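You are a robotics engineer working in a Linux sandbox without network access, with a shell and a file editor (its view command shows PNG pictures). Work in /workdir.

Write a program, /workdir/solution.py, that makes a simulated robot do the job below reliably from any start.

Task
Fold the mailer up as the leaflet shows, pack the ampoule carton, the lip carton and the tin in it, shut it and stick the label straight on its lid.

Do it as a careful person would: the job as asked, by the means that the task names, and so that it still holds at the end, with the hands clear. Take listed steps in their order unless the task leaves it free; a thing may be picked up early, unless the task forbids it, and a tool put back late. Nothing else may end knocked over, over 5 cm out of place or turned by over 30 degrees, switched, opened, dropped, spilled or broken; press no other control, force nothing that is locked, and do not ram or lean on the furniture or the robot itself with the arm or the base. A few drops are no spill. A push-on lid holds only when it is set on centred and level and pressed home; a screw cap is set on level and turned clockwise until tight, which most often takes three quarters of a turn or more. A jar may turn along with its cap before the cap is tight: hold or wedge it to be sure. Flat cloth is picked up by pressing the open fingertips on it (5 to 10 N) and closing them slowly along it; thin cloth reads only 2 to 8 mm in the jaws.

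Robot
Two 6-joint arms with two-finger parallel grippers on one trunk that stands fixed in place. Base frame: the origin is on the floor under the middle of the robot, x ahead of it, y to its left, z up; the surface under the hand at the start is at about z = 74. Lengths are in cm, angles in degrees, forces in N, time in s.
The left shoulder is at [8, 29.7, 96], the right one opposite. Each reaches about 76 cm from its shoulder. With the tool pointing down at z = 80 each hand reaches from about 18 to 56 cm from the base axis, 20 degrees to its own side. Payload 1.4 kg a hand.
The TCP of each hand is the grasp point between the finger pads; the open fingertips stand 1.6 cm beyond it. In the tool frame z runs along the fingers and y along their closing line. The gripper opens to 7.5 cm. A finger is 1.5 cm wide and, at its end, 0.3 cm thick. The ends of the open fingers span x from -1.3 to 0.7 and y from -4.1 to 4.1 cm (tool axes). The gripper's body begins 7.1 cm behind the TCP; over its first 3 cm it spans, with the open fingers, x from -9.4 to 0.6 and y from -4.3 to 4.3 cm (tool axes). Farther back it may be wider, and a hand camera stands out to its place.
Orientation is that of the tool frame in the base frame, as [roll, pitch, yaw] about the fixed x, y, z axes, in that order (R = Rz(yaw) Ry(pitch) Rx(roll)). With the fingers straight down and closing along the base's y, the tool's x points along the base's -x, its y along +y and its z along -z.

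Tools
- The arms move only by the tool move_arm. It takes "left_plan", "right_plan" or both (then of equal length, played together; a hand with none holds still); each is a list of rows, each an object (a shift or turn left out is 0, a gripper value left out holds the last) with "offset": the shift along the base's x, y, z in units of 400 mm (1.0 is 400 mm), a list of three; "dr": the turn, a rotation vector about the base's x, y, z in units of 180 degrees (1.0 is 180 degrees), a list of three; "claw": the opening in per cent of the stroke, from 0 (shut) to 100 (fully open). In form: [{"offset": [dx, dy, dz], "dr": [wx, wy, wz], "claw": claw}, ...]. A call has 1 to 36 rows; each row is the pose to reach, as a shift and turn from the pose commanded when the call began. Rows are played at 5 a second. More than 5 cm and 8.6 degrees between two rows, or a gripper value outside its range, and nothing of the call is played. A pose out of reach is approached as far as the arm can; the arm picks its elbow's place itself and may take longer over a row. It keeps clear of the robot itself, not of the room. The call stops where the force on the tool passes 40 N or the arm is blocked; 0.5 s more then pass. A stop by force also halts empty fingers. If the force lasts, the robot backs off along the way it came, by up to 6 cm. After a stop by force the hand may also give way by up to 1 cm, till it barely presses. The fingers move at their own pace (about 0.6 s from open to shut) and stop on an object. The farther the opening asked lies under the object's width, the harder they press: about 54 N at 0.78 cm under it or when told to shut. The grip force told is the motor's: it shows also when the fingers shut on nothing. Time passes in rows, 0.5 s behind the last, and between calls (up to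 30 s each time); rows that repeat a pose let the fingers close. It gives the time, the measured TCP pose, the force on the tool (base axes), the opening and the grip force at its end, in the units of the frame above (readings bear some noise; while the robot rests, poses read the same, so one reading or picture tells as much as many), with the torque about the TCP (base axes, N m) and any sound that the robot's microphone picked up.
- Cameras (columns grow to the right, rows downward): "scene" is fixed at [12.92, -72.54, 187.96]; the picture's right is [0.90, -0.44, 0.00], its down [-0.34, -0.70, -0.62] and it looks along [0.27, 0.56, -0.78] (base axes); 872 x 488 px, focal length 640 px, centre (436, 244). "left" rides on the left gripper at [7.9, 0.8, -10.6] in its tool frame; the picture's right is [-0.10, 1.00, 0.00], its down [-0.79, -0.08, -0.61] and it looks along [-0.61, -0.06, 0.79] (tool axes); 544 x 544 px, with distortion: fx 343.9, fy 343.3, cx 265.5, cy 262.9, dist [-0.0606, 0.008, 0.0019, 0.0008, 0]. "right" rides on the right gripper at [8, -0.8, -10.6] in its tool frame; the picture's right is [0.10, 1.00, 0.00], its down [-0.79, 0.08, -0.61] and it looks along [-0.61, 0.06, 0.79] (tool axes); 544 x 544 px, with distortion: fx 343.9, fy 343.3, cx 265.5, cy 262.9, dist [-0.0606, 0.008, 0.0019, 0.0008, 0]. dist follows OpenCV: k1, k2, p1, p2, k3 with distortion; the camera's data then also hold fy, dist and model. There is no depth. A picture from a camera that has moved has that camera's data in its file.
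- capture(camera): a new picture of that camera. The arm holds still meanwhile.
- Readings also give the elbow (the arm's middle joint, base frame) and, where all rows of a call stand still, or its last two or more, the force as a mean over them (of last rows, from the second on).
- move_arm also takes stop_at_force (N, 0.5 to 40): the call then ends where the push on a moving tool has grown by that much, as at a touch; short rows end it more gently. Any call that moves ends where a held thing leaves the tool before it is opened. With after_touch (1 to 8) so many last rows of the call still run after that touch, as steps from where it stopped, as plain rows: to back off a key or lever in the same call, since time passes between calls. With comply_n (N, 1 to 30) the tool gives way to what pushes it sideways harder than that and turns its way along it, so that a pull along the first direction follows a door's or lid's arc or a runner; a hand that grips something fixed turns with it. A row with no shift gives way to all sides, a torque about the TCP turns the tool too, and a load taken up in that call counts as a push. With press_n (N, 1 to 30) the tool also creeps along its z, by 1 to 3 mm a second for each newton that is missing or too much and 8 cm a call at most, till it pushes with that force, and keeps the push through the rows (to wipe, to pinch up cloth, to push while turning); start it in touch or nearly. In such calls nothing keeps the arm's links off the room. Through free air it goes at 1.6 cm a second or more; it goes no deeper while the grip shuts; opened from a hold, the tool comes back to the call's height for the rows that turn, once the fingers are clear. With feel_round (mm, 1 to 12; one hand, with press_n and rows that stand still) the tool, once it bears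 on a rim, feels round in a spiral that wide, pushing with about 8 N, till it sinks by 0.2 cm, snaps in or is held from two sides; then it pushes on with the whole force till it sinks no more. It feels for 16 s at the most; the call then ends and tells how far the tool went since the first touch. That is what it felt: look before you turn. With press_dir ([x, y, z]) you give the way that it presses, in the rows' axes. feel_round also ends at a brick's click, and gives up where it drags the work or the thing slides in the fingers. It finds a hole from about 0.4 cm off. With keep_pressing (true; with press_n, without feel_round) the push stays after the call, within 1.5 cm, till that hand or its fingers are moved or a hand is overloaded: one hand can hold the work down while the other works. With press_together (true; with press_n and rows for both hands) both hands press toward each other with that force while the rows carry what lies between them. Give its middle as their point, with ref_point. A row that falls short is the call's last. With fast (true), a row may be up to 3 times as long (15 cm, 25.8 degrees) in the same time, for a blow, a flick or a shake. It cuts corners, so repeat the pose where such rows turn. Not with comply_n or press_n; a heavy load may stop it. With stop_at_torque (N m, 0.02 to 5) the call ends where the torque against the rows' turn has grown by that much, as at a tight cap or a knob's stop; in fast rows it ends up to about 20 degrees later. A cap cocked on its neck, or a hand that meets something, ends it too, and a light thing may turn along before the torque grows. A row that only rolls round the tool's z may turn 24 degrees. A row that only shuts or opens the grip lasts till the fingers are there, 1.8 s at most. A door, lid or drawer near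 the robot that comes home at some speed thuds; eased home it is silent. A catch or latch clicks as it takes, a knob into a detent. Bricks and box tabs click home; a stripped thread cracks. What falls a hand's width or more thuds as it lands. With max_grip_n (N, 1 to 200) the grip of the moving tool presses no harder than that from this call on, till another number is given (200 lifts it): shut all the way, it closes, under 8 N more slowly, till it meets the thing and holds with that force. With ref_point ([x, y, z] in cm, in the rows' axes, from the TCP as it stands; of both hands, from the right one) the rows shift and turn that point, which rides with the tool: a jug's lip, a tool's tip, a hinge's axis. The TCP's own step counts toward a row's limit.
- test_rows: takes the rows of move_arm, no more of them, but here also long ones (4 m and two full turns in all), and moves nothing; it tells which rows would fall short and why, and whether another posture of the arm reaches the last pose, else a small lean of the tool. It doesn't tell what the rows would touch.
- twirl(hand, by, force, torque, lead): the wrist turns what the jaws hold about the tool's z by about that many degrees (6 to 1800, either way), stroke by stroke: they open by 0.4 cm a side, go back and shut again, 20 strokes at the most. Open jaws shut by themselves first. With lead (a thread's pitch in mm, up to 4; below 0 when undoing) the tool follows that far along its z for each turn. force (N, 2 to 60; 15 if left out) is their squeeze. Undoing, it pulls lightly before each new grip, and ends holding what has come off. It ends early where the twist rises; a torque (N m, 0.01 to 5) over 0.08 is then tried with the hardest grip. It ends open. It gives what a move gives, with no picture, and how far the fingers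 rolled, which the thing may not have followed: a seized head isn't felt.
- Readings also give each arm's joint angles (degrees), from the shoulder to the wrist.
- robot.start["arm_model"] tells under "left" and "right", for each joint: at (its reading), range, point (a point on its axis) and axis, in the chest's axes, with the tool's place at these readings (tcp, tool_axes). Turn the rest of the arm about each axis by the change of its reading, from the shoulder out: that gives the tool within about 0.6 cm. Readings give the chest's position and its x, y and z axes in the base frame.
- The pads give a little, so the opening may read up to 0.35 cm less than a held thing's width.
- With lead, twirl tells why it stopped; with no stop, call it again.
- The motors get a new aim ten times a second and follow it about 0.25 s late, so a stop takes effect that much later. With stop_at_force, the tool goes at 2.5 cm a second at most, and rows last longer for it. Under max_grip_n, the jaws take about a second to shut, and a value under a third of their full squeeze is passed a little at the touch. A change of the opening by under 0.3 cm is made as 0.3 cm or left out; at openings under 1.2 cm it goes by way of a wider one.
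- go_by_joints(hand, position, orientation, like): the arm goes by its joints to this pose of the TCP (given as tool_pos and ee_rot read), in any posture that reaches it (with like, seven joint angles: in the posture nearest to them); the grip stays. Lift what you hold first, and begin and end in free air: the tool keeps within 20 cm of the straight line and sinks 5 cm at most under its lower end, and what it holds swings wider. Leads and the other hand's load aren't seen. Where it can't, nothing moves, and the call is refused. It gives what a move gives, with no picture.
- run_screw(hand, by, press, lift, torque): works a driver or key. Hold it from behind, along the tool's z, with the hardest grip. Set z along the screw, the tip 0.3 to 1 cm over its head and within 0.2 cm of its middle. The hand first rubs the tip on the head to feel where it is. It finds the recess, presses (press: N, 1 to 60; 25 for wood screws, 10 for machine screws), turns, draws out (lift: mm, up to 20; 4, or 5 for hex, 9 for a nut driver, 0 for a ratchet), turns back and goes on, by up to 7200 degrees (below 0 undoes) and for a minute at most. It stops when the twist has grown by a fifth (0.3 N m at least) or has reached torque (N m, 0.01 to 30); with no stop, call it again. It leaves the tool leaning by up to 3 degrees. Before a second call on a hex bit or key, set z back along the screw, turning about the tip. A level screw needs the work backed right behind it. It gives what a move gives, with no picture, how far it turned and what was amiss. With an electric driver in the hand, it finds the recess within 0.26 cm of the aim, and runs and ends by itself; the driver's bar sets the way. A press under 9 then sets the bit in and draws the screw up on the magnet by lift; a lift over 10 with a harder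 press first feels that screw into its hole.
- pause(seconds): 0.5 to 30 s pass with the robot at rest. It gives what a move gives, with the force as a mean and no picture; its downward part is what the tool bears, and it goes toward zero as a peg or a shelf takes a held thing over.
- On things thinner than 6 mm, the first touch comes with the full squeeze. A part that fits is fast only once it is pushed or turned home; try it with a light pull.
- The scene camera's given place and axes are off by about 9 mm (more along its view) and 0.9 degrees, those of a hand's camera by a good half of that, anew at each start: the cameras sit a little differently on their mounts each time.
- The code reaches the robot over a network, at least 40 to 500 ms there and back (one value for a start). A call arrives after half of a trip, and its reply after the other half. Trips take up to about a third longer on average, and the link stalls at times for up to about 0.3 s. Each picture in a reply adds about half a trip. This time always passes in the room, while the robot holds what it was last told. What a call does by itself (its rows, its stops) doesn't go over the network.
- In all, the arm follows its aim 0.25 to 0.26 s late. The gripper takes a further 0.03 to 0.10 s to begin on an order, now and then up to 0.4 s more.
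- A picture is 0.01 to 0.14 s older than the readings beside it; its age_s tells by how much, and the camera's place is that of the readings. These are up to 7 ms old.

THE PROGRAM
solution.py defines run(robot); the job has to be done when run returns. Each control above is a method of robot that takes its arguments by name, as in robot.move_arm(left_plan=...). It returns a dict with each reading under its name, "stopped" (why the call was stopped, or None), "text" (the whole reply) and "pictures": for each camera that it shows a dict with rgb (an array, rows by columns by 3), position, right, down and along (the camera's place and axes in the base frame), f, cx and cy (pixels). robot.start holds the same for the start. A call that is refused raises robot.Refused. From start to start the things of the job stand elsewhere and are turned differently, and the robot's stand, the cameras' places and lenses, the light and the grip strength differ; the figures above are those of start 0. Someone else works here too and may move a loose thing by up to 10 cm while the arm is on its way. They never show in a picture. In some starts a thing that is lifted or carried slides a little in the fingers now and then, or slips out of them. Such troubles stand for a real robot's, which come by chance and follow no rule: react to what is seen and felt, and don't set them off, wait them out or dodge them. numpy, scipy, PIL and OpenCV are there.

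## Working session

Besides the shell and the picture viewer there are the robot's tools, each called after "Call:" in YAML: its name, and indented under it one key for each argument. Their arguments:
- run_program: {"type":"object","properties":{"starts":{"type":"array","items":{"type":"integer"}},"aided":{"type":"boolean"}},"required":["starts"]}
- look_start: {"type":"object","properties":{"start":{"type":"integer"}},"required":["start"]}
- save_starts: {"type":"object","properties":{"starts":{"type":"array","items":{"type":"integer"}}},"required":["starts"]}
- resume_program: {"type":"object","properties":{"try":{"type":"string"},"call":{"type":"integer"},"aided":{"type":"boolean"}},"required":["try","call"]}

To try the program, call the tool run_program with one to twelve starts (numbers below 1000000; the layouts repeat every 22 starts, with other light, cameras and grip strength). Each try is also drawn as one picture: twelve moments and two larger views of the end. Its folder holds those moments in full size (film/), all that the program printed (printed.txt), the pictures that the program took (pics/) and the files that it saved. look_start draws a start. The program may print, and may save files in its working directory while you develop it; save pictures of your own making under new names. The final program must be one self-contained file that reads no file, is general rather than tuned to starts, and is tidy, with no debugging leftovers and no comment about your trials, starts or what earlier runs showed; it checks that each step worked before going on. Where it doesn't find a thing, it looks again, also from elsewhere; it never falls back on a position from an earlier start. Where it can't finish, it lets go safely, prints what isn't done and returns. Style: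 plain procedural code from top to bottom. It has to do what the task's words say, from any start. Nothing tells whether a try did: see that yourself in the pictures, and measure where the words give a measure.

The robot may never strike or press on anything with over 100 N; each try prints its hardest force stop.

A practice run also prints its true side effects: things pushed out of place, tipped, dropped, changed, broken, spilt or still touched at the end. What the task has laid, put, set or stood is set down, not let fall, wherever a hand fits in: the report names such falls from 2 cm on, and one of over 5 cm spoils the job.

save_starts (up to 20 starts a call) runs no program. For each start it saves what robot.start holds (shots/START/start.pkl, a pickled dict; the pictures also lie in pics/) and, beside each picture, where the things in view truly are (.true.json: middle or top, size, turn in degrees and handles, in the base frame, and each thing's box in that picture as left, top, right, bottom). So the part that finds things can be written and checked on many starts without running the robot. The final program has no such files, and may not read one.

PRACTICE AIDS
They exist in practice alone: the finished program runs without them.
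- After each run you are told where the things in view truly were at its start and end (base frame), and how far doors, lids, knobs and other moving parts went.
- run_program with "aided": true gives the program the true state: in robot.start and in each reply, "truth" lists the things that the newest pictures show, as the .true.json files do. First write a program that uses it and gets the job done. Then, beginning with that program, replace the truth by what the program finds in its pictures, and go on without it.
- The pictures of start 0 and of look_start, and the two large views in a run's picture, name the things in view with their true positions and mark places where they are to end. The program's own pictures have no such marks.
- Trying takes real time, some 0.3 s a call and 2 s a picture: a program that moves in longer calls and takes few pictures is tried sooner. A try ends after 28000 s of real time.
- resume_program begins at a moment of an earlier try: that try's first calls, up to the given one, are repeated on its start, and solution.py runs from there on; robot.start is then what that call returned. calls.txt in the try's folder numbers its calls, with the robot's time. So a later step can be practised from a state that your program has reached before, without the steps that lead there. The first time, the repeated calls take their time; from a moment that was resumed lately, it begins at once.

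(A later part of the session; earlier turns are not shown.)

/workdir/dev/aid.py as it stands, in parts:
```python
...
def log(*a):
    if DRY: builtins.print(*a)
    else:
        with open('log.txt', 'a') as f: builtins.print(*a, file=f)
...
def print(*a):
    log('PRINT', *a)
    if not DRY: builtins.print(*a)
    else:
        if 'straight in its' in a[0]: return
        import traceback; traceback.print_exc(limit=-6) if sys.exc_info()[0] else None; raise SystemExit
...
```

```bash
cd /workdir && cat src/40_fold.py
```

```text
# ---------------------------------------------------------------- laying the blank straight

BEST_X = 38.5
# Inner corners of the blank that face each other, with room for a fingertip of the left and of the right hand.
CORNER_PAIRS = np.array([np.multiply(pair, (side, 1, 1))[::order] for side, order in product((1, -1), (1, -1)) for pair in (
    [(15.7, -6.25, 0), (-15.7, 6.25, 0)], [(9.35, 23.45, 0), (-15.7, -6.25, 0)], [(9.35, 23.45, 0), (0, -12, 0)])])


def cramped(pose, room, us, vs):
    return max(room - room_at(placed(pose, [*product(us, vs, [0])])).min(), 0)


def far_off(pose, hand, place, most):
    return max(length((at(hand, (*place, 0), TOOL_DOWN, pose=pose).p - shoulder(hand))[:2]) - most, 0)


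def too_near(pose, least, us, v):
    """By how much these places lie too near the robot's body."""
    return max(least - placed(pose, [(u, v, 0) for u in us])[:, 0].min(), 0)


def wrung(pose, hand, place, R):
    """By how much a hand that works in this posture comes too near its joints' limits, or stretches its arm."""
    q = joints_of(hand, [at(hand, place, R, pose=pose)], S.error[hand])
    return max(12 - limit_margin(q), 0) ** 2 / 7 + 0.25 * max(50 - q[0, 2], 0)


def nearer_hand(pose):
    return 'right' if pose[1] < 0 else 'left'


def askew(pose):
    return 0.5 * abs(pose[0] - BEST_X) + 0.15 * abs(pose[1]) + 0.15 * abs(pose[2] + 90)


# Costs for a pose of the mailer that leaves too little room for a piece of work, or puts it out of reach.

def unfit_for_front_wall(pose):
    """The blank lies either with room for a finger before the wall, or with the wall over the table's edge."""
    x, hand = max(S.edge + (8.5 if S.edge >= 29.5 else 15.2), BEST_X), nearer_hand(pose)
    return (3 * max(abs(pose[0] - x) - 0.3, 0) + 2 * max(BEST_X - 0.5 - pose[0], 0) + 0.7 * max(abs(wrap(pose[2] + 90)) - 1, 0)
            + far_off(pose, OTHER[hand], (4, 4), 49) + far_off(pose, hand, (0, -8), 45) + 2 * max(2 - blank_room(pose), 0))


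def unfit_for_front_ears(pose):
    return 3 * too_near(pose, 31, (-EAR_U, EAR_U), -6) + 2 * cramped(pose, 2, (-16, 16, 22), (-11, -6))


def unfit_for_back_ears(pose):
    return (3 * cramped(pose, 3, (-17, 18, 24), (5, 12))
            + sum(2 * far_off(pose, hand, (16, 8.5), 50) + 2 * far_off(pose, hand, (4, 4), 53) for hand in HANDS))


def unfit_for_left_wall(pose):
    return (3 * cramped(pose, 5, [-FLAP_U], (-3, 0, 3)) + 3 * far_off(pose, 'right', (EAR_U, 10.5), 46.5)
            + 2 * far_off(pose, 'left', (3, 0), 52) + 3 * too_near(pose, 36.5, (-26, -FLOOR_U), 0)
            + wrung(pose, 'left', (9, ROLL_V, 7), tool(63, ROLL_TILT)))


def unfit_for_right_wall(pose):
    return (3 * cramped(pose, 4, (26, 31, 36), (-5, 0, 5, 9)) + 2 * far_off(pose, 'left', (3, 0), 47)
            + 2 * far_off(pose, 'right', (FLOOR_U, 3), 50) + 3 * too_near(pose, 36.5, (-FLOOR_U, 26), 0)
            + wrung(pose, 'right', (9, ROLL_V, 7), tool(63, ROLL_TILT)))


def unfit_for_lid(pose):
    postures = [(hand, (19, 8.5, 15.5), tool(60, spin=90)) for hand in HANDS]
    postures += [('right', (6, 9, 27), tool(52, spin=90)), ('left', (2, 5.5, 22), about(X, -8) @ tool(35, spin=90))]
    return (0.8 * max(35 - abs(S.places['label'][1] - pose[1]), 0) + 3 * too_near(pose, 36.5, (-FLOOR_U, FLOOR_U), 0)
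            + sum(wrung(pose, *posture) for posture in postures))


def blank_room(pose):
    return room_at(placed(pose, BLANK_OUTLINE)).min()


def next_pose(goal):
    """Where the next drag should take the blank: nearer to the goal, clear of the other things, on the table."""
    turn = wrap(goal[2] - S.mailer[2])
    goal = np.r_[goal[:2], S.mailer[2] + turn]
    rooms = [blank_room(pose) for pose in np.linspace(S.mailer, goal, 6)]
    if abs(turn) <= 15 or abs(turn) <= 50 and min(rooms) > min(rooms[0], rooms[-1], 2.5) - 1:
        return goal
    turn /= max(np.ceil(abs(turn) / 48), 2)

    def cost(pose):
        total = 0.2 * length(pose[:2] - goal[:2]) + 0.2 * awkwardness(drag_tracks(CORNER_PAIRS, pose)).min()
        for passed in [*np.linspace(S.mailer, pose, 5)[1:], pose + (0, 0, 0.35 * turn)]:
            nearest = placed(passed, BLANK_OUTLINE)[:, 0].min()
            total += 0.5 * max(5.5 - blank_room(passed), 0) ** 2 + max(S.edge - 9 - nearest, 0) + max(11 - nearest, 0)
        return total
    shifts = np.arange(-12.5, 12.6, 1.25)
    return min((np.array([goal[0] + dx, goal[1] + dy, S.mailer[2] + turn]) for dx, dy in product(shifts, shifts)), key=cost)


def drag_tracks(pairs, target):
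    """The ways of these pairs of corners over the table, by step, pair and hand."""
    return np.array([placed(pose, pairs) for pose in np.linspace(S.mailer, target, 6)])


def awkwardness(tracks):
    reach = np.maximum(length(tracks[..., :2] - [(37, 14), (37, -14)]) - 5, 0) ** 2 / 10
    off_table = np.maximum(max(S.edge + 2.5, 23.5) - tracks[..., 0], 0)
    blocked = np.maximum(4 - room_at(tracks.reshape(-1, 3)), 0).reshape(reach.shape)
    blocked = blocked + np.maximum(17 - length(tracks[..., :2] - S.places['feeder'][:2]), 0)
    crossed = np.maximum(12 - (tracks[..., 0, 1] - tracks[..., 1, 1]), 0)
    return (reach + 9 * off_table + 3 * blocked).max(0).sum(1) + 3 * crossed.max(0)


def drag_ways(hand, pair, target, lean, forward, yaw):
    """A shut finger comes down beside the blank, slides into its corner and takes that along, pushing toward the other hand."""
    R, k = tool(lean, forward, yaw), HANDS.index(hand)
    tracks, mirrored = drag_tracks(pair, target), about(Z, -90) * (OUTWARD[hand], 1, 0)
    first, last = (placed(pose, pair[k] + 1.1 * np.sign(pair[k])) for pose in (S.mailer, target))
    ahead, across = np.gradient(tracks[:, k], axis=0) @ mirrored, (tracks[:, 1 - k] - tracks[:, k]) @ mirrored
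    squeezes = 4.5 * across / length(across)[:, None] - 4 * Z
    pushes = squeezes + 2 * ahead / np.maximum(length(ahead), 0.15)[:, None]
    steps = [(first, 9, 0 * Z), (first, 1.5, 0 * Z), (first, 0, 0 * Z), (first, 0, -4 * Z), (tracks[0, k], 0, squeezes[0]),
             *((p, 0, push) for p, push in zip(tracks[:, k], pushes)), (tracks[-1, k], 0, squeezes[-1]), (last, 0.2, 0 * Z), (last, 1, 0 * Z)]
    return [at(hand, (0, 0, dip(R) + z), R, push=push, pose=(*p[:2], -90)) for p, z, push in steps]


def plan_drag(pair, target):
    """The trouble of a drag, where it aims and the hands' postures. It aims a little too far, for the fingers' play in the corners."""
    target = target + (target - S.mailer) / max(length(placed(target, pair) - placed(S.mailer, pair)).mean(), 0.5)
    postures, cloud, other, cost = {}, obstacles(), None, 0
    for hand in HANDS:
        postures[hand], least = least_trouble(hand, lambda **posture: drag_ways(hand, pair, target, **posture), cloud, other,
                                              lean=(5, 12, -3, 20), forward=(5, 12, -3, 20, -10, 28), yaw=(0, 20, 40, 70, -35))
        other, cost = swept(hand, drag_ways(hand, pair, target, **postures[hand])), cost + least
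    return cost, target, postures


def drag(target):
    """The hands take the flat blank between two of its inner corners and slide it toward the target. Tells the pose it should have now."""
    pairs = CORNER_PAIRS[(CORNER_PAIRS[..., 0] != 0).all(1) | (edge_height('front wall') < 0.8)]
    drags = [(pair, S.mailer + share * (target - S.mailer), 25 * (1 - share)) for pair, share in product(pairs, (1, 0.6))]
    pair, wanted, _ = cheapest(drags, lambda drag: awkwardness(drag_tracks(drag[0][None], drag[1]))[0] + drag[2],
                               lambda drag: 2 * max(plan_drag(*drag[:2])[0] - 7, 0), 6)[0]
    cost, target, postures = plan_drag(pair, wanted)
    if cost >= 1000:
        raise Failed('the hands find no way to move the blank')
    arrive({hand: drag_ways(hand, pair, target, **postures[hand])[0] for hand in HANDS})
    for hand in HANDS:
        look(hand)
    plans = {hand: drag_ways(hand, pair, target, **postures[hand]) for hand in HANDS}
    together({hand: ways[:2] for hand, ways in plans.items()}, 3, settle=0)
    together({hand: ways[2:4] for hand, ways in plans.items()}, 0.6, settle=0)
    if move({hand: ways[4:] for hand, ways in plans.items()}, 1.0, settle=0):
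        S.mailer = target
    together({hand: [shifted(S.aim[hand], 9 * Z)] for hand in HANDS}, 3, settle=0)
    return wanted


def lay_straight():
    poses = [np.array([x, y, -90]) for x, y in product(np.arange(36, 50, 0.5), np.arange(-22, 22, 1.0))]
    goal = min(poses, key=lambda pose: unfit_for_front_wall(pose) + 0.3 * (unfit_for_back_ears(pose) + unfit_for_left_wall(pose) + askew(pose)))
    shortfall = np.zeros(3)
    for tries in range(9):
        if unfit_for_front_wall(S.mailer) < unfit_for_front_wall(goal) + 2.5 + 0.5 * tries:
            return
        target = drag(next_pose(goal) + shortfall) - shortfall
        if not find_mailer([picture(hand) for hand in HANDS]) and not find_mailer(look_from(LOOKOUTS[1:2])):
            raise Failed('the blank was lost from sight')
        shortfall[:2] = np.clip(shortfall + 0.7 * (target - S.mailer), -2.2, 2.2)[:2]
    raise Failed('the blank could not be laid straight')


# ---------------------------------------------------------------- creasing flaps that lie on the table

def hold_down(hand, places, avoid, sweeps=(), push=(0, 0, -21), tight=False):
    """Presses the mailer on the table with the shut fingers, out of the way of the other hand's waypoints.

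    Where that is tight, only the hand's pressing pose is kept out of their way, but by a wider berth.
    """
    def make(place, lean, forward, turn):
        R = tool(lean, forward, *turn)
        return [at(hand, (*place, z + CARD + dip(R)), R, push=share * np.array(push)) for z, share in ((9, 0), (1.8, 0), (-0.1, 0), (-0.1, 1))]
    chosen = choose(hand, lambda **choice: make(**choice)[3 * tight:], obstacles(sweeps=sweeps), swept(OTHER[hand], avoid, 1.5 * tight),
                    place=places, lean=(20, 30, 10, 40, 48), forward=(10, 0, 20, -10, -20),
                    turn=((0, 0), (0, 45), (0, 90), (0, 20), (-25, 0), (25, 0), (25, 90), (-50, 0)))
    arrive({hand: make(**chosen)[0], OTHER[hand]: avoid[0]})
    look(hand)
    ways = make(**chosen)
    stroke(hand, ways[:2], cm=3, settle=0)
    stroke(hand, ways[2:], cm=0.7)


def let_go(hand):
    here = S.aim[hand]
    stroke(hand, [shifted(here, 0.3 * Z), shifted(here, 8.5 * Z)], cm=2.5, settle=0)


# The height of an edge that a finger can get under.
RAISED = 1.3
# A flap that lies on the table: a point of its hinge, the way it runs from there and how far.
Flap = namedtuple('Flap', 'hinge runs span')


def round_hinge(flap, angle, radius, behind=0.45, lowest=0.5):
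    """The place just behind the flap's outer face at this angle and distance from its hinge."""
    c, s = cos_sin(angle)
    place = flap.hinge + flap.runs * (radius * c + behind * s)
    return place + Z * max(CARD / 2 + radius * s - behind * c, lowest)


def leaning(flap, R, lean):
    return about(np.cross(flap.runs, Z), -lean) @ R


def pry_ways(hand, flap, R, floor=0.0, edge=0.0):
    """The upright finger meets the table beside the flap, pushes on its edge and lifts it by friction."""
    def beside(out, z, inward=0, down=0):
        return at(hand, flap.hinge + flap.runs * (flap.span + 0.3 + out) + z * Z, R, push=-inward * flap.runs - down * Z)
    lift = []
    for angle in np.linspace(0, 48, 4):
        c, s = cos_sin(angle)
        lift.append(at(hand, flap.hinge + flap.runs * (0.3 + edge + flap.span * c) + Z * (floor + 0.3 + flap.span * s), R,
                       push=-7.5 * (c * flap.runs + 0.3 * s * Z)))
    return SimpleNamespace(over=[beside(1.3, 9), beside(1.3, 3)], touch=[beside(1.3, dip(R)), beside(1.3, dip(R) - 0.1, down=6)],
                           push=[beside(1.3, floor, 2, 4), beside(0, floor, 10, 4), beside(0, floor, 7.5, 3)], lift=lift,
                           leave=[beside(0.5, 0.75 * flap.span + 0.5), beside(1.8, 0.6 * flap.span)])


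def joined(parts):
    return [way for ways in vars(parts).values() for way in ways]


def pry(hand, flap, R):
    ways = pry_ways(hand, flap, R)
    stroke(hand, ways.over[1:] + ways.touch, cm=0.8)
    floor = tip_on_mailer(hand)[2]
    stroke(hand, pry_ways(hand, flap, R, floor).push, cm=0.6)
    edge = np.clip((tip_on_mailer(hand) - flap.hinge) @ flap.runs - flap.span - 0.3, -0.8, 0.8)
    ways = pry_ways(hand, flap, R, floor, edge)
    stroke(hand, ways.lift, cm=1.6, settle=0)
    stroke(hand, ways.leave + ways.over[1:], cm=2)


def pry_up(hand, name, flap, postures, hold_places, then=(), sweeps=()):
    """Lifts a flap's edge off the table while the other hand holds the blank down, clear also of the waypoints that follow."""
    R = choose(hand, lambda R: joined(pry_ways(hand, flap, R)), obstacles(without=[name]), None, R=postures)['R']
    hold_down(OTHER[hand], hold_places, [*joined(pry_ways(hand, flap, R)), *then], sweeps)
    stroke(hand, pry_ways(hand, flap, R).over, cm=3)
    look(hand, spread=STILL)
    for _ in range(5):
        if edge_height(name) < RAISED:
            pry(hand, flap, R)
            look(hand, {name: (S.folds[name], 16)})
    if edge_height(name) < RAISED:
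        raise Failed(f'the {name} did not come off the table')


def scoop_ways(hand, flap, R, leans):
    """The leaning finger gets under the raised edge and carries the flap round its hinge until it lies flat."""
    def way(angle, distance, push=(0, 0, 0)):
        tilted = leaning(flap, R, np.interp(angle, (0, 70), leans))
        return at(hand, round_hinge(flap, angle, distance, lowest=dip(tilted) + 0.15), tilted, push=push)
    span, radius = flap.span, 3.5
    return SimpleNamespace(
        enter=[way(30, span + 3), way(0, span + 1.5), way(0, span - 0.6), way(20, span - 0.9), way(40, span - 1.4)],
        carry=[way(angle, radius) for angle in np.linspace(60, 172, 8)] + [way(175, radius, -4 * Z)],
        leave=[way(150, radius), way(120, radius), way(95, radius + 0.5), way(72, span + 0.5), way(62, span + 4)])


# From this angle on the shut fingers can get under the front wall.
PRIED = 26
# Ways to pry up the front wall: the push, and the hand's lean, yaw and forward tilt at first, in between and for the lift.
ROCKING = (8.5, (-3, 14, 8), (28, 14, 8), (28, -4, 20))
WIDE_ROCKING = (9, (-3, 24, 3), (30, 24, 3), (30, -4, 20))
RUBBING = (11, (0, 0, 2), (8, 0, 2), (8, 0, 2))


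def front_wall_pry_ways(hand, u, manner=ROCKING, floor=0.0, edge=0.0):
    """The pad of one open finger meets the wall's edge. Rocked on its corner, the finger becomes a ramp under that edge."""
    def way(radius, z, inward, down, posture, gap=6):
        lean, yaw, forward = posture
        R = about(Z, -yaw) @ about(X, forward) @ tool(lean, spin=90)
        place = (u + 0.55 * (1 - cos_sin(lean)[0]), -FLOOR_V - radius, z + 0.5 * abs(R[2, 0]))
        return at(hand, place, R, gap, inward * Y - down * Z, finger=-Y)
    push, first, rocked, ramp = manner
    lift = [way(edge + WALL * c - 0.1, floor - 0.7 + WALL * s, push * (1 - 0.45 * s), -2 * s, ramp, 6 - 3 * s)
            for c, s in map(cos_sin, range(14, 71, 14))]
    return SimpleNamespace(
        over=[way(8.2, 9, 0, 0, rocked), way(8.2, 3, 0, 0, rocked), way(8.2, 1.2, 0, 0, first)], touch=[way(8.2, 0.1, 0, 0, first), way(8.2, 0, 0, 6, first)],
        push=[way(8.2, floor, 2, 4, first), way(6.9, floor, push + 1, 4, first), way(6.9, floor, push, 4, first)],
        rock=[way(WALL + edge, floor, push, 3, posture) for posture in (rocked, ramp)],
        under=[way(8.2, 0.9, 0, 0, ramp), way(6.9, 0.8, 2, 0, ramp)], lift=lift,
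        leave=[way(5, 7, 0, 0, ramp, 3.2), way(8.2, 9, 0, 0, rocked)])


def pry_front_wall(hand, u, manner):
    ways = front_wall_pry_ways(hand, u, manner)
    raised = S.folds['front wall'] > 14
    if raised:
        stroke(hand, ways.over[:2] + ways.under, cm=1.8)
    else:
        stroke(hand, ways.over, cm=3, settle=0)
        stroke(hand, ways.touch, cm=0.7)
        floor = tip_on_mailer(hand)[2] - ways.touch[1].p[2] + TABLE
        stroke(hand, front_wall_pry_ways(hand, u, manner, floor).push, cm=0.6)
        edge = np.clip((S.aim[hand].p - as_true(hand, reading(hand)).p) @ about(Z, S.mailer[2])[:, 1], -0.8, 0.8)
        ways = front_wall_pry_ways(hand, u, manner, floor, edge)
        stroke(hand, ways.rock, settle=0)
    stroke(hand, ways.lift[:2], settle=0)
    if raised or felt(hand) @ ways.lift[1].push > 2 * length(ways.lift[1].push):
        stroke(hand, ways.lift[2:], settle=0)
    stroke(hand, ways.leave, cm=2)


def front_wall_fold_ways(hand, u, lean, forward):
    """The shut fingers carry the raised wall over until it nearly lies on the floor, so that it springs back to upright."""
    def way(angle, radius=5.0, force=0.0):
        c, s = cos_sin(angle)
        place = round_hinge(Flap(np.array([u, -FLOOR_V, 0]), -Y, WALL), angle, radius)
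        return at(hand, place, tool(lean, np.interp(radius, (5, 8), (28, forward)), spin=90), push=force * (s * Y + c * Z))
    return SimpleNamespace(enter=[way(50, 12), way(20, 8.5), way(15, 6.5), way(40, 5.8, 3)],
                           carry=[way(angle, force=angle / 20) for angle in (60, 80, 100, 120, 140, 158, 171)] + [way(171, force=13)],
                           leave=[way(171, force=6), way(150, force=4), way(120, force=2), way(95), way(80), way(70, 8), way(70, 11)])


def fold_front_wall():
    """The nearer hand works beside the wall's notch, and the other holds the floor down near its own end."""
    parts = S.unsure = ['front wall', 'left front ear', 'right front ear']
    if S.folds['front wall'] < PRIED:
        lay_straight()
    hand = nearer_hand(S.mailer)
    u = min((-2.4, -3.5, -4.8), key=lambda u: abs(at(hand, (u, 0, 0), TOOL_DOWN).p[1] + OUTWARD[hand]))
    chosen = choose(hand, lambda **choice: joined(front_wall_fold_ways(hand, **choice)), obstacles(without=parts), None,
                    u=(2.1 if u > -3 else -3.6,), lean=(28, 20), forward=(18, 10, 3))
    path = [way for manner in (ROCKING, WIDE_ROCKING) for way in joined(front_wall_pry_ways(hand, u, manner))]
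    hold_down(OTHER[hand], [(side - u, 3.0) for side in (5, 4, 3) if 7 < side - u < 9.5], path + joined(front_wall_fold_ways(hand, **chosen)),
              [{'front wall': angle} for angle in (75, 130, 165)], (0, -4, -22), tight=True)
    look(hand)
    for manner in (ROCKING, WIDE_ROCKING, RUBBING, ROCKING, RUBBING):
        if S.folds['front wall'] < PRIED and abs(wrap(S.mailer[2] + 90)) < 15:
            pry_front_wall(hand, u, manner)
            look(hand, {'front wall': (S.folds['front wall'], 15, 33)})
    if S.folds['front wall'] < PRIED:
        raise Failed('the front wall did not come off the table')
    ways = front_wall_fold_ways(hand, **chosen)
    stroke(hand, ways.enter[:2], cm=2.5, settle=0)
    stroke(hand, ways.enter[2:] + ways.carry, settle=4)
    stroke(hand, ways.leave, cm=1.6)
    look(hand, {'front wall': (60, 88), 'left front ear': (-38,), 'right front ear': (-38,)})
    let_go(OTHER[hand])
```

```bash
cd /workdir && for d in runs/080_start* runs/085_start*; do grep -B3 -E "roll_side [lr] tip (1[89]|2[0-9])\.[0-9] " $d/log.txt | grep -E "roll_side [lr] tip (1[89]|2[0-9])" | awk -v d=${d#runs/} '{s=""; for(i=1;i<=NF;i++) if ($i ~ /^(liw|riw|lwT|rwT|low|row):/ && $i ~ "^"$3) s=s" "$i; print d,$3,$5,$6,$7,"err",$9,$10,$11,"F",$13,$14,$15,s}'; done; grep -n "def edge_height" -A8 src/20_mailer.py
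```

```text
080_start10 l 22.8 3.3 0.5 err 0.5 0.1 -0.1 F 4 2 -2  liw:15 lwT:8
080_start10 r 23.5 3.5 0.1 err 1.1 0.3 -0.6 F 8 -5 5  riw:9 rwT:4
080_start12 l 22.6 3.2 0.4 err 0.2 -0.0 -0.2 F 2 3 -2  liw:16 lwT:6
080_start12 r 22.8 3.4 0.6 err 0.4 0.2 -0.0 F 4 3 -2  riw:16 rwT:8
080_start16 l 23.0 3.5 0.5 err 0.6 0.3 -0.1 F 5 3 -2  liw:12 lwT:8
080_start16 r 22.3 3.1 0.2 err -0.0 -0.1 -0.5 F 2 -2 2  riw:19 rwT:7
080_start18 l 22.7 3.1 0.7 err 0.4 -0.1 0.1 F 4 2 -2  liw:13 lwT:10
080_start18 r 22.8 3.4 0.3 err 0.5 0.2 -0.4 F 6 -3 4  riw:14 rwT:6
080_start19 l 22.7 3.5 0.6 err 0.3 0.3 -0.0 F 3 2 -2  liw:17 lwT:7
080_start19 r 22.8 3.2 0.2 err 0.5 -0.0 -0.4 F 3 -1 1  riw:13 rwT:8
080_start2 l 23.2 3.3 0.2 err 0.9 0.1 -0.5 F 4 -0 3  liw:10 lwT:4
080_start2 r 22.7 3.0 0.3 err 0.4 -0.2 -0.4 F 6 -0 4  riw:14 rwT:5
080_start20 l 23.0 3.6 0.8 err 0.7 0.4 0.2 F 5 2 -1  liw:13 lwT:10
080_start20 r 22.1 3.4 0.4 err -0.2 0.2 -0.3 F 4 -2 3  riw:20 rwT:4
080_start3 l 22.8 3.1 0.5 err 0.5 -0.1 -0.2 F 3 3 -2  liw:14 lwT:9
080_start3 r 22.7 3.0 0.5 err 0.4 -0.2 -0.2 F 2 -0 2  riw:8 rwT:14
080_start4 l 22.5 3.2 0.6 err 0.2 0.0 -0.1 F 3 1 -2  liw:14 low:2 lwT:9
080_start4 r 22.5 3.0 0.4 err 0.2 -0.2 -0.3 F 3 -2 3  riw:14 rwT:8
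080_start6 l 22.9 3.1 0.3 err 0.6 -0.1 -0.4 F 4 -4 3  liw:14 lwT:7
080_start6 r 22.4 3.3 0.8 err 0.0 0.1 0.2 F 2 3 -2  riw:17 rwT:11
080_start8 l 22.8 3.5 0.9 err 0.5 0.3 0.3 F 4 5 -4  liw:14 lwT:9
080_start8 r 23.7 3.4 0.3 err 1.3 0.2 -0.4 F 12 -5 8  riw:8 rwT:4
080_start9 l 22.6 3.1 0.5 err 0.3 -0.1 -0.1 F 2 1 2  liw:8 lwT:14
080_start9 r 22.0 3.1 0.6 err -0.3 -0.1 -0.1 F 2 3 -2  riw:23 rwT:6
085_start100 l 22.8 3.0 0.4 err 0.5 -0.2 -0.2 F 3 3 -2  liw:13 lwT:8
085_start100 r 22.7 3.3 0.2 err 0.4 0.1 -0.4 F 3 2 -2  riw:14 rwT:9
085_start101 l 22.3 3.4 0.5 err -0.0 0.2 -0.2 F 3 2 -1  liw:18 lwT:6
085_start101 r 22.8 3.3 0.5 err 0.5 0.1 -0.2 F 3 4 -2  riw:14 rwT:10
085_start102 l 23.5 3.3 0.2 err 1.2 0.1 -0.5 F 8 0 3  liw:9 lwT:3
085_start102 r 22.8 3.3 0.4 err 0.5 0.1 -0.2 F 4 2 -2  riw:12 rwT:8
085_start103 l 23.3 3.5 0.5 err 1.0 0.3 -0.1 F 4 2 -3  liw:10 lwT:6
085_start103 r 22.2 3.3 0.3 err -0.1 0.1 -0.4 F 3 -3 2  riw:21 rwT:4
085_start104 l 22.9 3.3 0.6 err 0.6 0.1 -0.1 F 5 3 -2  liw:12 lwT:8
085_start104 r 23.3 3.5 0.3 err 1.0 0.3 -0.4 F 9 -6 7  riw:8 rwT:5
085_start105 l 23.7 3.4 0.2 err 1.4 0.2 -0.5 F 7 1 2  liw:7 lwT:2
085_start105 r 24.5 4.5 0.3 err 2.2 1.3 -0.4 F 8 2 1 
085_start105 r 24.5 4.3 1.3 err 2.1 1.1 0.6 F 9 3 -2  riw:6 rwT:4
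085_start105 r 22.7 2.7 0.4 err 0.4 -0.5 -0.2 F 1 1 1  riw:8 row:49 rwT:8
085_start106 l 22.8 3.4 0.7 err 0.4 0.2 0.0 F 5 2 -2  liw:11 lwT:13
085_start106 r 22.2 3.3 0.7 err -0.1 0.1 0.1 F 3 -1 2  riw:17 row:2 rwT:11
085_start107 l 22.5 3.0 0.2 err 0.2 -0.2 -0.4 F 2 0 1  liw:16 lwT:6
085_start107 r 22.6 3.1 0.6 err 0.3 -0.1 -0.0 F 2 -1 3  riw:16 rwT:8
085_start108 l 22.6 3.3 0.7 err 0.3 0.1 0.0 F 6 4 -4  liw:16 lwT:8
085_start108 r 22.5 3.1 0.6 err 0.1 -0.1 -0.1 F 3 -2 2  riw:18 rwT:8
085_start109 l 22.9 3.1 0.2 err 0.6 -0.1 -0.5 F 3 0 1  liw:12 lwT:7
085_start109 r 22.6 3.0 0.5 err 0.3 -0.2 -0.1 F 3 1 -1  riw:14 rwT:9
085_start110 l 22.6 3.0 0.5 err 0.3 -0.2 -0.1 F 2 4 -5  liw:12 lwT:10
085_start110 r 23.0 3.2 0.4 err 0.6 -0.0 -0.2 F 5 -2 4  riw:12 rwT:8
085_start111 l 22.7 3.2 0.2 err 0.4 -0.0 -0.4 F 3 -2 2  liw:13 lwT:8
085_start111 r 22.6 3.1 0.2 err 0.3 -0.1 -0.4 F 3 1 2  riw:13 rwT:8
84:def edge_height(name):
85-    R, t = panel_frames(S.folds)[name]
86-    return (PANEL_POINTS[name] @ R[:, :2].T + t)[:, 2].max()
87-
88-
89-def tool(lean=0, forward=0, yaw=0, spin=0):
90-    """Tool axes on the mailer. At zero the fingers point down and close along u, with the camera in front.
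91-
92-    The hand leans out to its own side and the fingers point forward; a spin of 90 puts the camera outside.
```

```bash
cd /workdir && for d in runs/080_start* runs/085_start*; do python3 - $d <<'E'
import sys,re
d=sys.argv[1]; L=open(d+'/log.txt').read().split('\n')
out=[]
for i,l in enumerate(L):
    m=re.match(r'#\d+ lift_side_flap ([lr])',l)
    if m:
        h=m[1]
        # count pries before
        j=i-1; n=0; fits=[]
        while j>0 and 'pry_up' not in L[j]:
            if L[j].startswith('   fit'): fits.append(' '.join(x for x in L[j].split() if re.match(h+'(iw|wT|ow):',x)))
            j-=1
        out.append(f"{h}: {fits[::-1]} true {' '.join(x for x in l.split() if re.match(h+'(iw|wT|ow):',x))}")
print(d[5:],' | '.join(out))
E
done
```

```text
080_start10 l: ['', 'liw:14/10'] true liw:10 lwT:5 | r: ['', 'riw:13/9'] true riw:9 rwT:5
080_start12 l: ['', 'liw:13/11'] true liw:11 lwT:3 | r: ['', 'riw:16/12'] true riw:12 rwT:4
080_start16 l: ['', 'liw:13/8'] true liw:8 lwT:5 | r: ['', 'riw:7/5', 'riw:23/17'] true riw:17 rwT:6
080_start18 l: ['', 'liw:13/8'] true liw:8 lwT:6 | r: ['', 'riw:13/10'] true riw:10 rwT:3
080_start19 l: ['', 'liw:14/11'] true liw:11 lwT:3 | r: ['', 'riw:13/9'] true riw:9 rwT:4
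080_start2 l: ['', 'liw:13/9'] true liw:9 lwT:4 | r: ['', 'riw:15/12'] true riw:12 rwT:3
080_start20 l: ['', 'liw:14/9'] true liw:9 lwT:6 | r: ['', 'riw:5/4', 'riw:17/15'] true riw:15
080_start3 l: ['', 'liw:15/10'] true liw:10 lwT:5 | r: ['', 'riw:15/6'] true riw:6 rwT:11
080_start4 l: ['', 'liw:12/9'] true liw:9 lwT:4 | r: ['', 'riw:16/10'] true riw:10 rwT:5
080_start6 l: ['', 'liw:5/2', 'liw:19/12'] true liw:12 lwT:6 | r: ['', 'riw:7/4', 'riw:20/13'] true riw:13 rwT:7
080_start8 l: ['', 'liw:14/10'] true liw:10 lwT:5 | r: ['', 'riw:10/7'] true riw:7 rwT:4
080_start9 l: ['', 'liw:3/0', 'liw:16/6'] true liw:6 lwT:12 | r: ['', 'riw:7/6', 'riw:23/20'] true riw:20 rwT:4
085_start100 l: ['', 'liw:13/9'] true liw:9 lwT:4 | r: ['', 'riw:13/9'] true riw:9 rwT:4
085_start101 l: ['', 'liw:13/12'] true liw:12 | r: ['', 'riw:13/9'] true riw:9 rwT:6
085_start102 l: ['', 'liw:10/8'] true liw:8 lwT:2 | r: ['', 'riw:12/8'] true riw:8 rwT:4
085_start103 l: ['', 'liw:11/7'] true liw:7 lwT:4 | r: ['', 'riw:5/5', 'riw:19/17'] true riw:17 rwT:2
085_start104 l: ['', 'liw:13/8'] true liw:8 lwT:5 | r: ['', 'riw:12/8'] true riw:8 rwT:4
085_start105 l: ['', 'liw:-1/-1', 'liw:12/9'] true liw:9 lwT:3 | r: ['', 'riw:2/0', 'riw:10/4'] true riw:4 rwT:3
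085_start106 l: ['', 'liw:13/6'] true liw:6 lwT:8 | r: ['', 'riw:16/11'] true riw:11 rwT:6
085_start107 l: ['', 'liw:12/10'] true liw:10 lwT:2 | r: ['', 'riw:14/11'] true riw:11 rwT:4
085_start108 l: ['', 'liw:3/2', 'liw:18/13'] true liw:13 lwT:6 | r: ['', 'riw:6/3', 'riw:20/15'] true riw:15 rwT:6
085_start109 l: ['', 'liw:11/9'] true liw:9 lwT:3 | r: ['', 'riw:2/1', 'riw:17/12'] true riw:12 rwT:6
085_start110 l: ['', 'liw:14/8'] true liw:8 lwT:7 | r: ['', 'riw:15/10'] true riw:10 rwT:6
085_start111 l: ['', 'liw:14/9'] true liw:9 lwT:5 | r: ['', 'riw:13/9'] true riw:9 rwT:4
```

```bash
cd /workdir && awk '/== 391_take/,/== 427/' runs/085_start108/log.txt | grep -vE "cap " | cut -c1-200 | head -50; cat src/50_pack.py
```

```text
== 391_take_good_lip_carton t=646.6
  plan lip carton ('left', (25, 0), 0, 0) take 0.0 lay [ 6.05  0.   12.  ]
  TRAVEL left arrive room 0.9 margin 42 cloud 0.9 ball 54 row 0/35 at [ 1.  6. 20.] table 14.9 beam 7.0 arm 18.4
   sight lip carton 1 (array([36.52, 44.1 , 92.06]), 0.4) (array([ 36.5,  43.5, -88. ]), 75.2) in -36.7
#395 take_good l tip 41.0 -0.8 3.0 err 0.1 -0.1 -0.1 F -2 -1 1 g6.32 | 37.9,3.1,-89 t0 low:90 lwT:92 rbe:90 rfe:90 riw:86 row:90 rwT:93
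#396 take_good l tip 41.0 -0.9 0.8 err -0.0 -0.2 -0.1 F -0 1 2 g6.32 | 37.9,3.1,-89 t0 lfe:90 low:90 rbe:90 rfe:90 riw:86 row:90 rwT:93
#397 take_good l tip 41.0 -1.0 0.7 err 0.0 -0.4 -0.2 F 1 0 3 g4.55 | 37.9,3.1,-89 t0 lfe:90 low:90 rbe:90 rfe:90 riw:86 row:90 rwT:93
#398 take_good l tip 41.0 -0.8 9.5 err 0.0 -0.1 0.1 F -1 -1 -3 g4.55 | 37.9,3.1,-89 t0 lwT:92 rbe:90 rfe:90 riw:86 row:90 rwT:93
== 398_lay_good_left_lip_carton t=667.0
   TEXT stopped in row 17 (left hand): the held thing left the tool; the commanded pose is now the measured one [] [-3.1, 1.5, 1.1] [0.4, 0.3, 0.0]
#399 travel l tip 20.9 -1.8 11.4 err 20.9 -1.6 1.3 F 2 -3 1 g0.94 | 37.9,3.1,-89 t0 bw:89 fw:89 lbe:90 lfe:90 liw:88 low:90 lwT:92
PRINT Trying again, as a hand was stopped on its way.
#400 back_off l tip 20.9 -1.8 11.4 err 0.0 -0.0 0.0 F 0 0 -0 g2.76 | 37.9,3.1,-89 t0 bw:89 fw:89 lbe:90 lfe:90 liw:88 low:90 lwT:92
#400 back_off r tip 30.0 -7.8 20.1 err 0.0 0.0 0.0 F 0 0 0 g7.49 | 37.9,3.1,-89 t0 bw:89 fw:89 lbe:90 lfe:90 liw:88 low:90 lwT:92
#401 back_off l tip 20.9 -1.9 20.3 err -0.0 -0.0 -0.0 F 0 0 -3 g2.76 | 37.9,3.1,-89 t0 lbe:90 lfe:90 liw:88 low:90 lwT:92 rwT:93
   fit l ok sh 0.46 st 0.09 n1317 cam 0.0 0.1 M 38.0 3.3 -89 (d 0.1 0.2 0.3)
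   fit r ok sh 0.58 st 0.01 n821 cam 0.1 0.1 M 37.9 3.4 -89 (d 0.0 0.3 0.4)
   fit l ok sh 0.46 st 0.15 n554 cam 0.0 0.1 M 37.9 3.5 -89 (d 0.0 0.4 0.5)
   fit l ok sh 0.69 st 0.02 n548 cam 0.0 0.1 M 37.9 3.5 -89 (d -0.0 0.4 0.2)
   fit r ok sh 0.67 st 0.03 n407 cam 0.0 0.1 M 37.8 3.5 -89 (d -0.1 0.4 0.3)
   fit r ok sh 0.79 st 0.00 n202 cam 0.0 0.1 M 37.9 3.4 -89 (d -0.0 0.3 0.3)
   label True [ 45.93 -28.68 -94.23] [ 45.9 -29.1 -95. ]
   sight lip carton 6 (array([35.24, 24.65,  7.7 ]), 0.4) (array([  35.7,   25.3, -169. ]), 74.8) in -15.4
== 413_take_good_lip_carton t=692.9
  plan lip carton ('left', (25, 0), 0, 0) take 0.0 lay [ 5.7  0.  12. ]
   sight lip carton 1 (array([35.25, 25.68,  7.56]), 0.4) (array([  35.7,   25.3, -169. ]), 74.8) in -16.4
#417 take_good l tip 22.4 -2.5 2.9 err 0.1 -0.4 -0.2 F -0 0 4 g6.29 | 37.9,3.1,-89 t0 bw:89 fw:89 lbe:90 lfe:90 liw:88 low:90 lwT:92
#418 take_good l tip 22.4 -2.6 0.8 err 0.1 -0.5 -0.2 F -0 -1 2 g6.29 | 37.9,3.1,-89 t0 bw:89 fw:89 lbe:90 lfe:90 liw:88 low:90 lwT:92
#419 take_good l tip 22.4 -2.7 0.6 err 0.1 -0.5 -0.3 F 0 -2 2 g4.55 | 37.9,3.1,-89 t0 bw:89 fw:89 lbe:90 lfe:90 liw:88 low:90 lwT:92
#420 take_good l tip 22.3 -2.2 9.6 err 0.0 -0.0 0.2 F -1 3 -3 g4.55 | 37.9,3.1,-89 t0 fw:89 lbe:90 lfe:90 liw:88 low:90 lwT:92
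== 420_lay_good_left_lip_carton t=713.2
   fit l ok sh 0.51 st 0.03 n375 cam 0.0 0.0 M 38.5 3.6 -88 (d 0.6 0.5 0.7)
#423 lay_good l tip 0.4 0.3 3.7 err 0.4 -0.3 -0.4 F 2 -5 2 g4.55 | 37.9,3.1,-89 t0 bw:89 fw:89 lbe:90 lfe:90 liw:88 low:90 lwT:92 riw:86 rwT:93
#424 lay_good l tip 0.3 0.3 2.9 err 0.3 -0.4 0.1 F 0 -2 7 g4.55 | 38.0,3.1,-89 t0 bw:89 fw:89 lbe:90 lfe:90 liw:88 low:90 lwT:92 riw:86 rwT:93
#425 lay_good l tip 0.5 0.1 2.2 err 0.5 -0.7 -0.6 F 1 -1 3 g5.43 | 37.9,3.1,-89 t0 bw:89 fw:89 lbe:90 lfe:90 liw:88 low:90 lwT:92 riw:86 row:90
#426 lay_good l tip 0.0 -0.5 10.6 err 0.0 -0.2 0.0 F 1 -1 -2 g5.43 | 37.9,3.1,-89 t0 bw:89 fw:89 lfe:90 liw:88 low:90 lwT:92 rwT:93
   fit l ok sh 0.63 st 0.00 n374 cam 0.0 0.0 M 38.1 3.1 -89 (d 0.2 -0.0 0.4)
   sight lip carton 1 (array([38.69,  2.42, 91.15]), 1.9000000000000001) (array([38.5,  2.5, 92. ]), 76.7) in 2.6
   sight tin 6 (array([43.6 , 43.68,  2.43]), 0.4) (array([ 43.9,  43.5, -90. ]), 75.2) in -34.7
== 427_take_good_tin t=724.9


# ---------------------------------------------------------------- packing

STACK_V = 0.7


def stack_height():
    return CARD + sum(GOODS[name][2] for name in S.packed)


def inside_by(name, pose):
    """By how much one of the goods keeps within the room that the lid's flaps leave in the box."""
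    u, v, _ = ((placed(pose, body_of(name, 0)) - placed(S.mailer, np.zeros(3))) @ about(Z, S.mailer[2])).T
    return min(8.6 - abs(u).max(), v.min() + 4.4, 5.9 - v.max())


def sighting(views, name):
    """Where these views show one of the goods, in the box or outside it: its pose and the height of its underside; or None."""
    for bottom in (stack_height(), TRAY_FLOOR):
        pose = find_good(views, name, bottom)
        if pose is not None and (inside_by(name, pose) > -3) == (bottom != TRAY_FLOOR):
            return pose, bottom
    return None


def search_for(name, views):
    seen = sighting(views, name)
    if not seen:
        arrive({'left': at('left', (4, -1, 17), tool(12, 0, 0, 90), FULL_GAP), 'right': parked('right', FULL_GAP)})
        seen = sighting([look('left')], name) or sighting(look_from(LOOKOUTS + FURTHER_LOOKOUTS), name)
    if not seen:
        raise Failed(f'the {name} is not to be seen')
    return seen


def on_thing(hand, pose, bottom, hold, tilt, gap, up=0.0, down=0.0):
    """A waypoint with the fingers across a thing's width. The hold is the hand's lean and its place along the thing."""
    R = about(X, tilt) @ tool(hold[0], spin=90)
    place = (hold[1], -0.6 * up * np.tan(np.radians(tilt)), bottom + 0.3 + dip(R) + 2.4 * abs(R[2, 1]) + up)
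    return at(hand, place, R, gap, (0, 0, -down), pose=pose)


def taking_ways(hand, name, pose, bottom, hold, turn, tilt):
    wide = min(GOODS[name][1] + 1.8, FULL_GAP)
    return [on_thing(hand, pose + (0, 0, turn), bottom, hold, tilt, gap, up)
            for gap, up in ((wide, 8), (wide, 2.2), (wide, 0), (0, 0), (0, 8.5))]


def laying_ways(hand, name, hold, turn, tilt):
    width, level = GOODS[name][1], stack_height()
    pose = np.array([*placed(S.mailer, (0, STACK_V, 0))[:2], S.mailer[2] + turn])
    return [on_thing(hand, pose, level, hold, tilt, gap, up, down) for gap, up, down in
            ((width, 9 - level, 0), (width, 1.2, 0), (width, -0.15, 2), (width + 0.8, 0, 0), (width + 0.8, 9.5 - level, 0))]


def plan_laying(hand, name, hold):
    """The least trouble that laying a thing in the box can be with this hold, and the turn and tilt for that."""
    long, wide = GOODS[name][:2]
    turns = (0, -10, 10, 180, 170, 190) if long > wide else (90, 270, 0, 180, 45, 315)
    cloud, other = obstacles(without=['clutter']), swept(OTHER[hand], [parked(OTHER[hand], FULL_GAP)])
    return min((trouble(hand, laying_ways(hand, name, hold, turn, tilt), cloud, other) + 0.2 * abs(tilt) + 0.25 * abs(wrap(turn, 45)), turn, tilt)
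               for turn, tilt in product(turns, (0, 6, -6, 12, -12)))


def plan_taking(name, pose, bottom):
    """The hand, the hold, and the turn and tilt for taking a thing, that are the least trouble from here into the box."""
    long, wide = GOODS[name][:2]
    cloud, options = obstacles(without=['clutter']), []
    for hand, hold in product(HANDS, product((25, 35, 45, 15, 0), {0, 0.33 * (long - wide)})):
        if hand == 'left' or min(options)[0] > 25:
            take = min((trouble(hand, taking_ways(hand, name, pose, bottom, hold, turn, tilt), cloud, None) + 0.6 * abs(tilt), turn, tilt)
                       for turn, tilt in product(range(0, 360, 180 if long > wide else 30), (0, 7, -7)))
            if take[0] < 1000:
                take = (take[0] + plan_laying(hand, name, hold)[0] + 0.5 * hold[1] + 0.02 * abs(hold[0] - 25), *take[1:])
            options.append((take[0], hand, hold, *take[1:]))
    if min(options)[0] >= 1000:
        raise Failed(f'the {name} is out of reach')
    return min(options)[1:]


def take_good(name, pose, bottom):
    """Looks at the thing again from right above it, as it may have been moved, and picks it up."""
    long, wide = GOODS[name][:2]
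    for _ in range(3):
        hand, hold, turn, tilt = plan_taking(name, pose, bottom)
        arrive({hand: taking_ways(hand, name, pose, bottom, hold, turn, tilt)[0], OTHER[hand]: parked(OTHER[hand], FULL_GAP)})
        seen = sighting([picture(hand)], name)
        if not seen:
            raise Failed(f'the {name} is no longer where it was')
        change, bottom = np.r_[seen[0][:2] - pose[:2], wrap(seen[0][2] - pose[2], 180) * (long > wide)], seen[1]
        pose = pose + change
        if (abs(change) < (2, 2, 8)).all():
            break
    ways = taking_ways(hand, name, pose, bottom, hold, turn, tilt)
    stroke(hand, ways[:2], cm=2.5, settle=0)
    stroke(hand, ways[2:3], cm=0.8)
    grip(hand, 0, force=22, wait=0.6)
    if abs(reading(hand).gap - wide) > 0.7:
        raise Failed(f'the {hand} hand missed the {name}')
    S.held[hand], S.taken_along = hold, ways
    S.load[hand] = np.c_[np.outer(np.linspace(-1, 1, 3) * (long - wide) / 2 - hold[1], about(Y, hold[0])[:, 0]), np.full(3, wide / 2)]
    stroke(hand, ways[4:], cm=2, carrying=True)


def lost_good(hand):
    return reading(hand).gap < 3.6 or 'left the tool' in (S.reply.get('stopped') or '')


def lay_good(hand, name):
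    hold = S.held[hand]
    turn, tilt = plan_laying(hand, name, hold)[1:]
    travel(hand, laying_ways(hand, name, hold, turn, tilt)[0]._replace(gap=0), carrying=True)
    look(hand)
    if lost_good(hand):
        raise Failed(f'the {name} slipped out of the {hand} hand')
    ways = laying_ways(hand, name, hold, turn, tilt)
    stroke(hand, [way._replace(gap=0) for way in ways[:2]], cm=2, carrying=True)
    stroke(hand, [ways[2]._replace(gap=0)], cm=0.5, settle=2, carrying=True)
    forget_load(hand)
    grip(hand, ways[3].gap)
    stroke(hand, ways[3:], cm=2)
    return look(hand)


def pack_next():
    """Lays the next of the goods on the stack in the box. Tells whether there was one left."""
    if len(S.packed) == len(GOODS):
        return False
    name = list(GOODS)[len(S.packed)]
    if not S.held:
        seen = search_for(name, S.views)
        if inside_by(name, seen[0]) > 0:
            S.packed.append(name)
            return True
        if not S.packed:
            make_room(unfit_for_lid)
        take_good(name, *seen)
    if inside_by(name, search_for(name, [lay_good(next(iter(S.held)), name)])[0]) < 0:
        raise Failed(f'the {name} does not lie well in the box')
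    S.packed.append(name)
    return True
```

```bash
cd /workdir && cat src/10_arm.py | sed -n 150,335p
```

```text
def as_read(hand, way):
    p, R = tip_poses(hand, joints_of(hand, [way], S.error[hand]))
    return way._replace(p=p[0], R=R[0])


def yielding(hand, q):
    """By how many degrees each joint gives way to one newton on the hand, along each axis."""
    def point(joints):
        p, R = tip_poses(hand, joints)
        return p - S.bears_at[hand] * R[:, :, 2]
    levers = np.stack([point(q + nudge) - point(q) for nudge in 0.01 * np.eye(6)], 1) / np.radians(0.01) / 100
    return np.degrees(levers / STIFFNESS[:, None])


def loaded_joints(hand, ways):
    """The joint angles of the waypoints, those to command so that the soft joints give their push, and the strain of that.

    An arm that trails its command by too much is stopped as blocked, so a push is cut down to what the arm can give.
    """
    q, push = joints_of(hand, ways, S.error[hand]), np.array([w.push for w in ways])
    if not push.any():
        return q, q, 0.0
    give = np.einsum('njk,nk->nj', yielding(hand, q), push)
    (p, R), (pushed, bent) = tip_poses(hand, q), tip_poses(hand, q + give)
    strain = np.maximum(length(turn_between(R, bent)), 1.47 * length(pushed - p))
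    return q, q + give * (MOST_STRAIN / np.maximum(strain, MOST_STRAIN))[:, None], strain.max()


def limit_margin(q):
    return min((q - LIMITS[:, 0]).min(), (LIMITS[:, 1] - q).min())


def arm_balls(hand, q, gaps, error):
    """Centres (row, ball, xyz) and radii of the balls that fill the arm, then its fingers, then what they hold."""
    origins, axes = link_frames(hand, q, error)
    link = ARM_BALLS[:, 0].astype(int)
    centres = [origins[:, link] + np.einsum('nbij,bj->nbi', axes[:, link], ARM_BALLS[:, 1:4])]
    for side in (-1, 1):
        local = (FINGER_BALLS[:, :3] + np.multiply.outer(gaps, Y / 2)[:, None]) * (1, side, 1)
        centres.append(origins[:, 3:] + np.einsum('nij,nbj->nbi', axes[:, 3], local))
    load = S.load[hand]
    centres.append(origins[:, 3:] + np.einsum('nij,bj->nbi', axes[:, 3], load[:, :3]))
    return np.concatenate(centres, 1), np.r_[ARM_BALLS[:, 4], FINGER_BALLS[:, 3], FINGER_BALLS[:, 3], load[:, 3]]


def between(a, b, share):
    return Way(a.p + share * (b.p - a.p), turned(share * turn_between(a.R, b.R)) @ a.R,
               a.push + share * (b.push - a.push), a.gap + share * (b.gap - a.gap))


def steps_between(a, b, cm, degrees):
    return max(1, int(np.ceil(max(length(b.p - a.p) / cm, length(turn_between(a.R, b.R)) / degrees,
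                                  length(b.push - a.push) / 8, abs(b.gap - a.gap) / (1.2 * cm)))))


def filled(plans, cm, degrees):
    """The hands' waypoints with steps between them, in equal number for each hand."""
    dense = {hand: [ways[0]] for hand, ways in plans.items()}
    for k in range(1, len(next(iter(plans.values())))):
        count = max(steps_between(ways[k - 1], ways[k], cm, degrees) for ways in plans.values())
        for hand, ways in plans.items():
            dense[hand] += [between(ways[k - 1], ways[k], (i + 1) / count) for i in range(count)]
    return dense


# ---------------------------------------------------------------- moving

def reading(hand):
    """The fingertips' pose as the robot reads it."""
    R = Rotation.from_euler('xyz', S.reply[hand + '_ee_rot'], degrees=True).as_matrix()
    return Way(S.reply[hand + '_tool_pos'] + FINGERTIP * R[:, 2], R, np.zeros(3), S.reply[hand + '_finger_gap'])


def felt(hand):
    """The push of the fingertips, from how far the joints lag behind their command."""
    now, sent = joints_of(hand, [reading(hand), S.sent[hand]])
    return np.linalg.lstsq(yielding(hand, now[None])[0], sent - now - S.lead[hand] * JOINT_FRICTION)[0]


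def stay(hand):
    """The hand is to stay where it has got to, without pushing."""
    S.aim[hand], S.lead[hand] = as_true(hand, reading(hand))._replace(gap=S.sent[hand].gap), np.zeros(6)


def commands(hand, ways):
    """Poses to command for these waypoints, ahead of them by the load and by the joints' friction."""
    q = loaded_joints(hand, ways)[1]
    if limit_margin(q[1:]) < -3:
        raise Failed(f'the {hand} hand cannot reach a place')
    leads = [S.lead[hand]]
    for step in np.diff(q, axis=0):
        leads.append(np.clip(leads[-1] + step / 0.25, -1, 1))
    S.lead[hand] = leads[-1]
    q = np.clip(q + np.array(leads) * JOINT_FRICTION, LIMITS[:, 0] + 0.5, LIMITS[:, 1] - 0.5)
    poses = [Way(p, R, np.zeros(3), w.gap) for p, R, w in zip(*tip_poses(hand, q), ways)]
    return [S.sent[hand]] + poses[1:]


def row_for(origin, way):
    shift = way.p - origin.p - FINGERTIP * (way.R[:, 2] - origin.R[:, 2])
    return {'offset': (shift / 40).tolist(), 'dr': (turn_between(origin.R, way.R) / 180).tolist(),
            'claw': float(np.clip(100 * way.gap / FULL_GAP, 0, 100))}


def shortfalls():
    """For each hand that fell short in the last call: the row, and by how many centimetres and degrees."""
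    found = re.findall(r'(left|right) hand out of reach.*?row (\d+).*?short by ([\d.]+) cm and ([\d.]+)', S.reply['text'])
    return {hand: (int(row), float(cm), float(degrees)) for hand, row, cm, degrees in found}


def cut_short(last, row, cm, degrees):
    """The pose that a hand was sent to in place of a row that it could not take."""
    step = row_for(last, row)
    size, miss = max((40 * length(step['offset']), cm), (18 * length(step['dr']), degrees / 10))
    return between(last, row, max(1 - miss / max(size, 0.01), 0))._replace(gap=row.gap)


def move(plans, cm=3.5, degrees=7, settle=1, carrying=False, **options):
    """Takes the hands through their waypoints together. Tells whether they got there.

    Card that slides off a finger, a jolt or a row that falls a little short also ends a call. The hands then go on,
    unless a thing that is being carried may be lost.
    """
    dense = filled({hand: [S.aim[hand], *ways] for hand, ways in plans.items()}, cm, degrees)
    rows = {hand: commands(hand, ways) for hand, ways in dense.items()}
    rows = {hand: ways + ways[-1:] * settle for hand, ways in rows.items()}
    patience = 8
    while len(rows[next(iter(rows))]) > 1:
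        rows = filled({hand: [S.sent[hand], *ways[1:]] for hand, ways in rows.items()}, 4.6, 8.3)
        S.reply = S.robot.move_arm(**{hand + '_plan': [row_for(ways[0], w) for w in ways[1:37]]
                                      for hand, ways in rows.items()}, **options)
        S.clicks += S.reply['text'].count('click')
        stopped, short = S.reply['stopped'] or '', shortfalls()
        played = min([36, len(rows[next(iter(rows))]) - 1] + [row for row, _, _ in short.values()])
        if stopped:
            row = re.search(r'row (\d+)', stopped)
            played = max(int(row[1]) - 2, 0) if row else 0
            patience -= 9 if carrying or not row else 1 if 'left the tool' in stopped else 3 if 'force' in stopped else 5
            rows = {hand: rows.get(hand, [S.sent[hand]] * len(rows[next(iter(rows))])) for hand in HANDS}
            S.sent = {hand: reading(hand)._replace(gap=rows[hand][played + 1].gap) for hand in HANDS}
            gently = filled({hand: [S.sent[hand], rows[hand][played + 1]] for hand in HANDS}, 1.2, 4)
            rows = {hand: ways[:played] + gently[hand] + ways[played + 2:] for hand, ways in rows.items()}
        else:
            S.sent.update({hand: ways[played] for hand, ways in rows.items()})
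            for hand, (_, short_cm, short_degrees) in short.items():
                S.sent[hand] = cut_short(*rows[hand][played - 1:played + 1], short_cm, short_degrees)
                patience -= 9 if short_cm > 3.5 or short_degrees > 9 else 0.3 + 0.5 * short_cm
        if patience < 0:
            S.wariness = min(S.wariness + 0.6 * bool(short), 1.2)
            for hand in rows:
                stay(hand)
            return False
        rows = {hand: ways[played:] for hand, ways in rows.items()}
    S.aim.update({hand: ways[-1] for hand, ways in plans.items()})
    return True


def together(plans, cm=1.2, **options):
    if not move(plans, cm, **options):
        raise Failed('a hand was stopped on its way')


def stroke(hand, ways, cm=1.2, **options):
    together({hand: ways}, cm, **options)


def grip(hand, gap, force=200, wait=0):
    stroke(hand, [S.aim[hand]._replace(gap=gap)], cm=FULL_GAP, settle=1 + round(5 * wait), max_grip_n=force)


def true_up(hand):
    """In free air a hand rests where it is sent. If it does not, a row was cut short, and the command is put right."""
    p, R = tip_poses(hand, joints_of(hand, [reading(hand)]) + S.lead[hand] * JOINT_FRICTION)
    if length(p[0] - S.sent[hand].p) > 0.6 or length(turn_between(R[0], S.sent[hand].R)) > 2.5:
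        S.sent[hand] = S.sent[hand]._replace(p=p[0], R=R[0])
        stroke(hand, [S.aim[hand]])


def forget_load(hand):
    S.held.pop(hand, None)
    S.load[hand] = NO_LOAD


def shifted(way, shift):
    return way._replace(p=way.p + shift, push=np.zeros(3))
```

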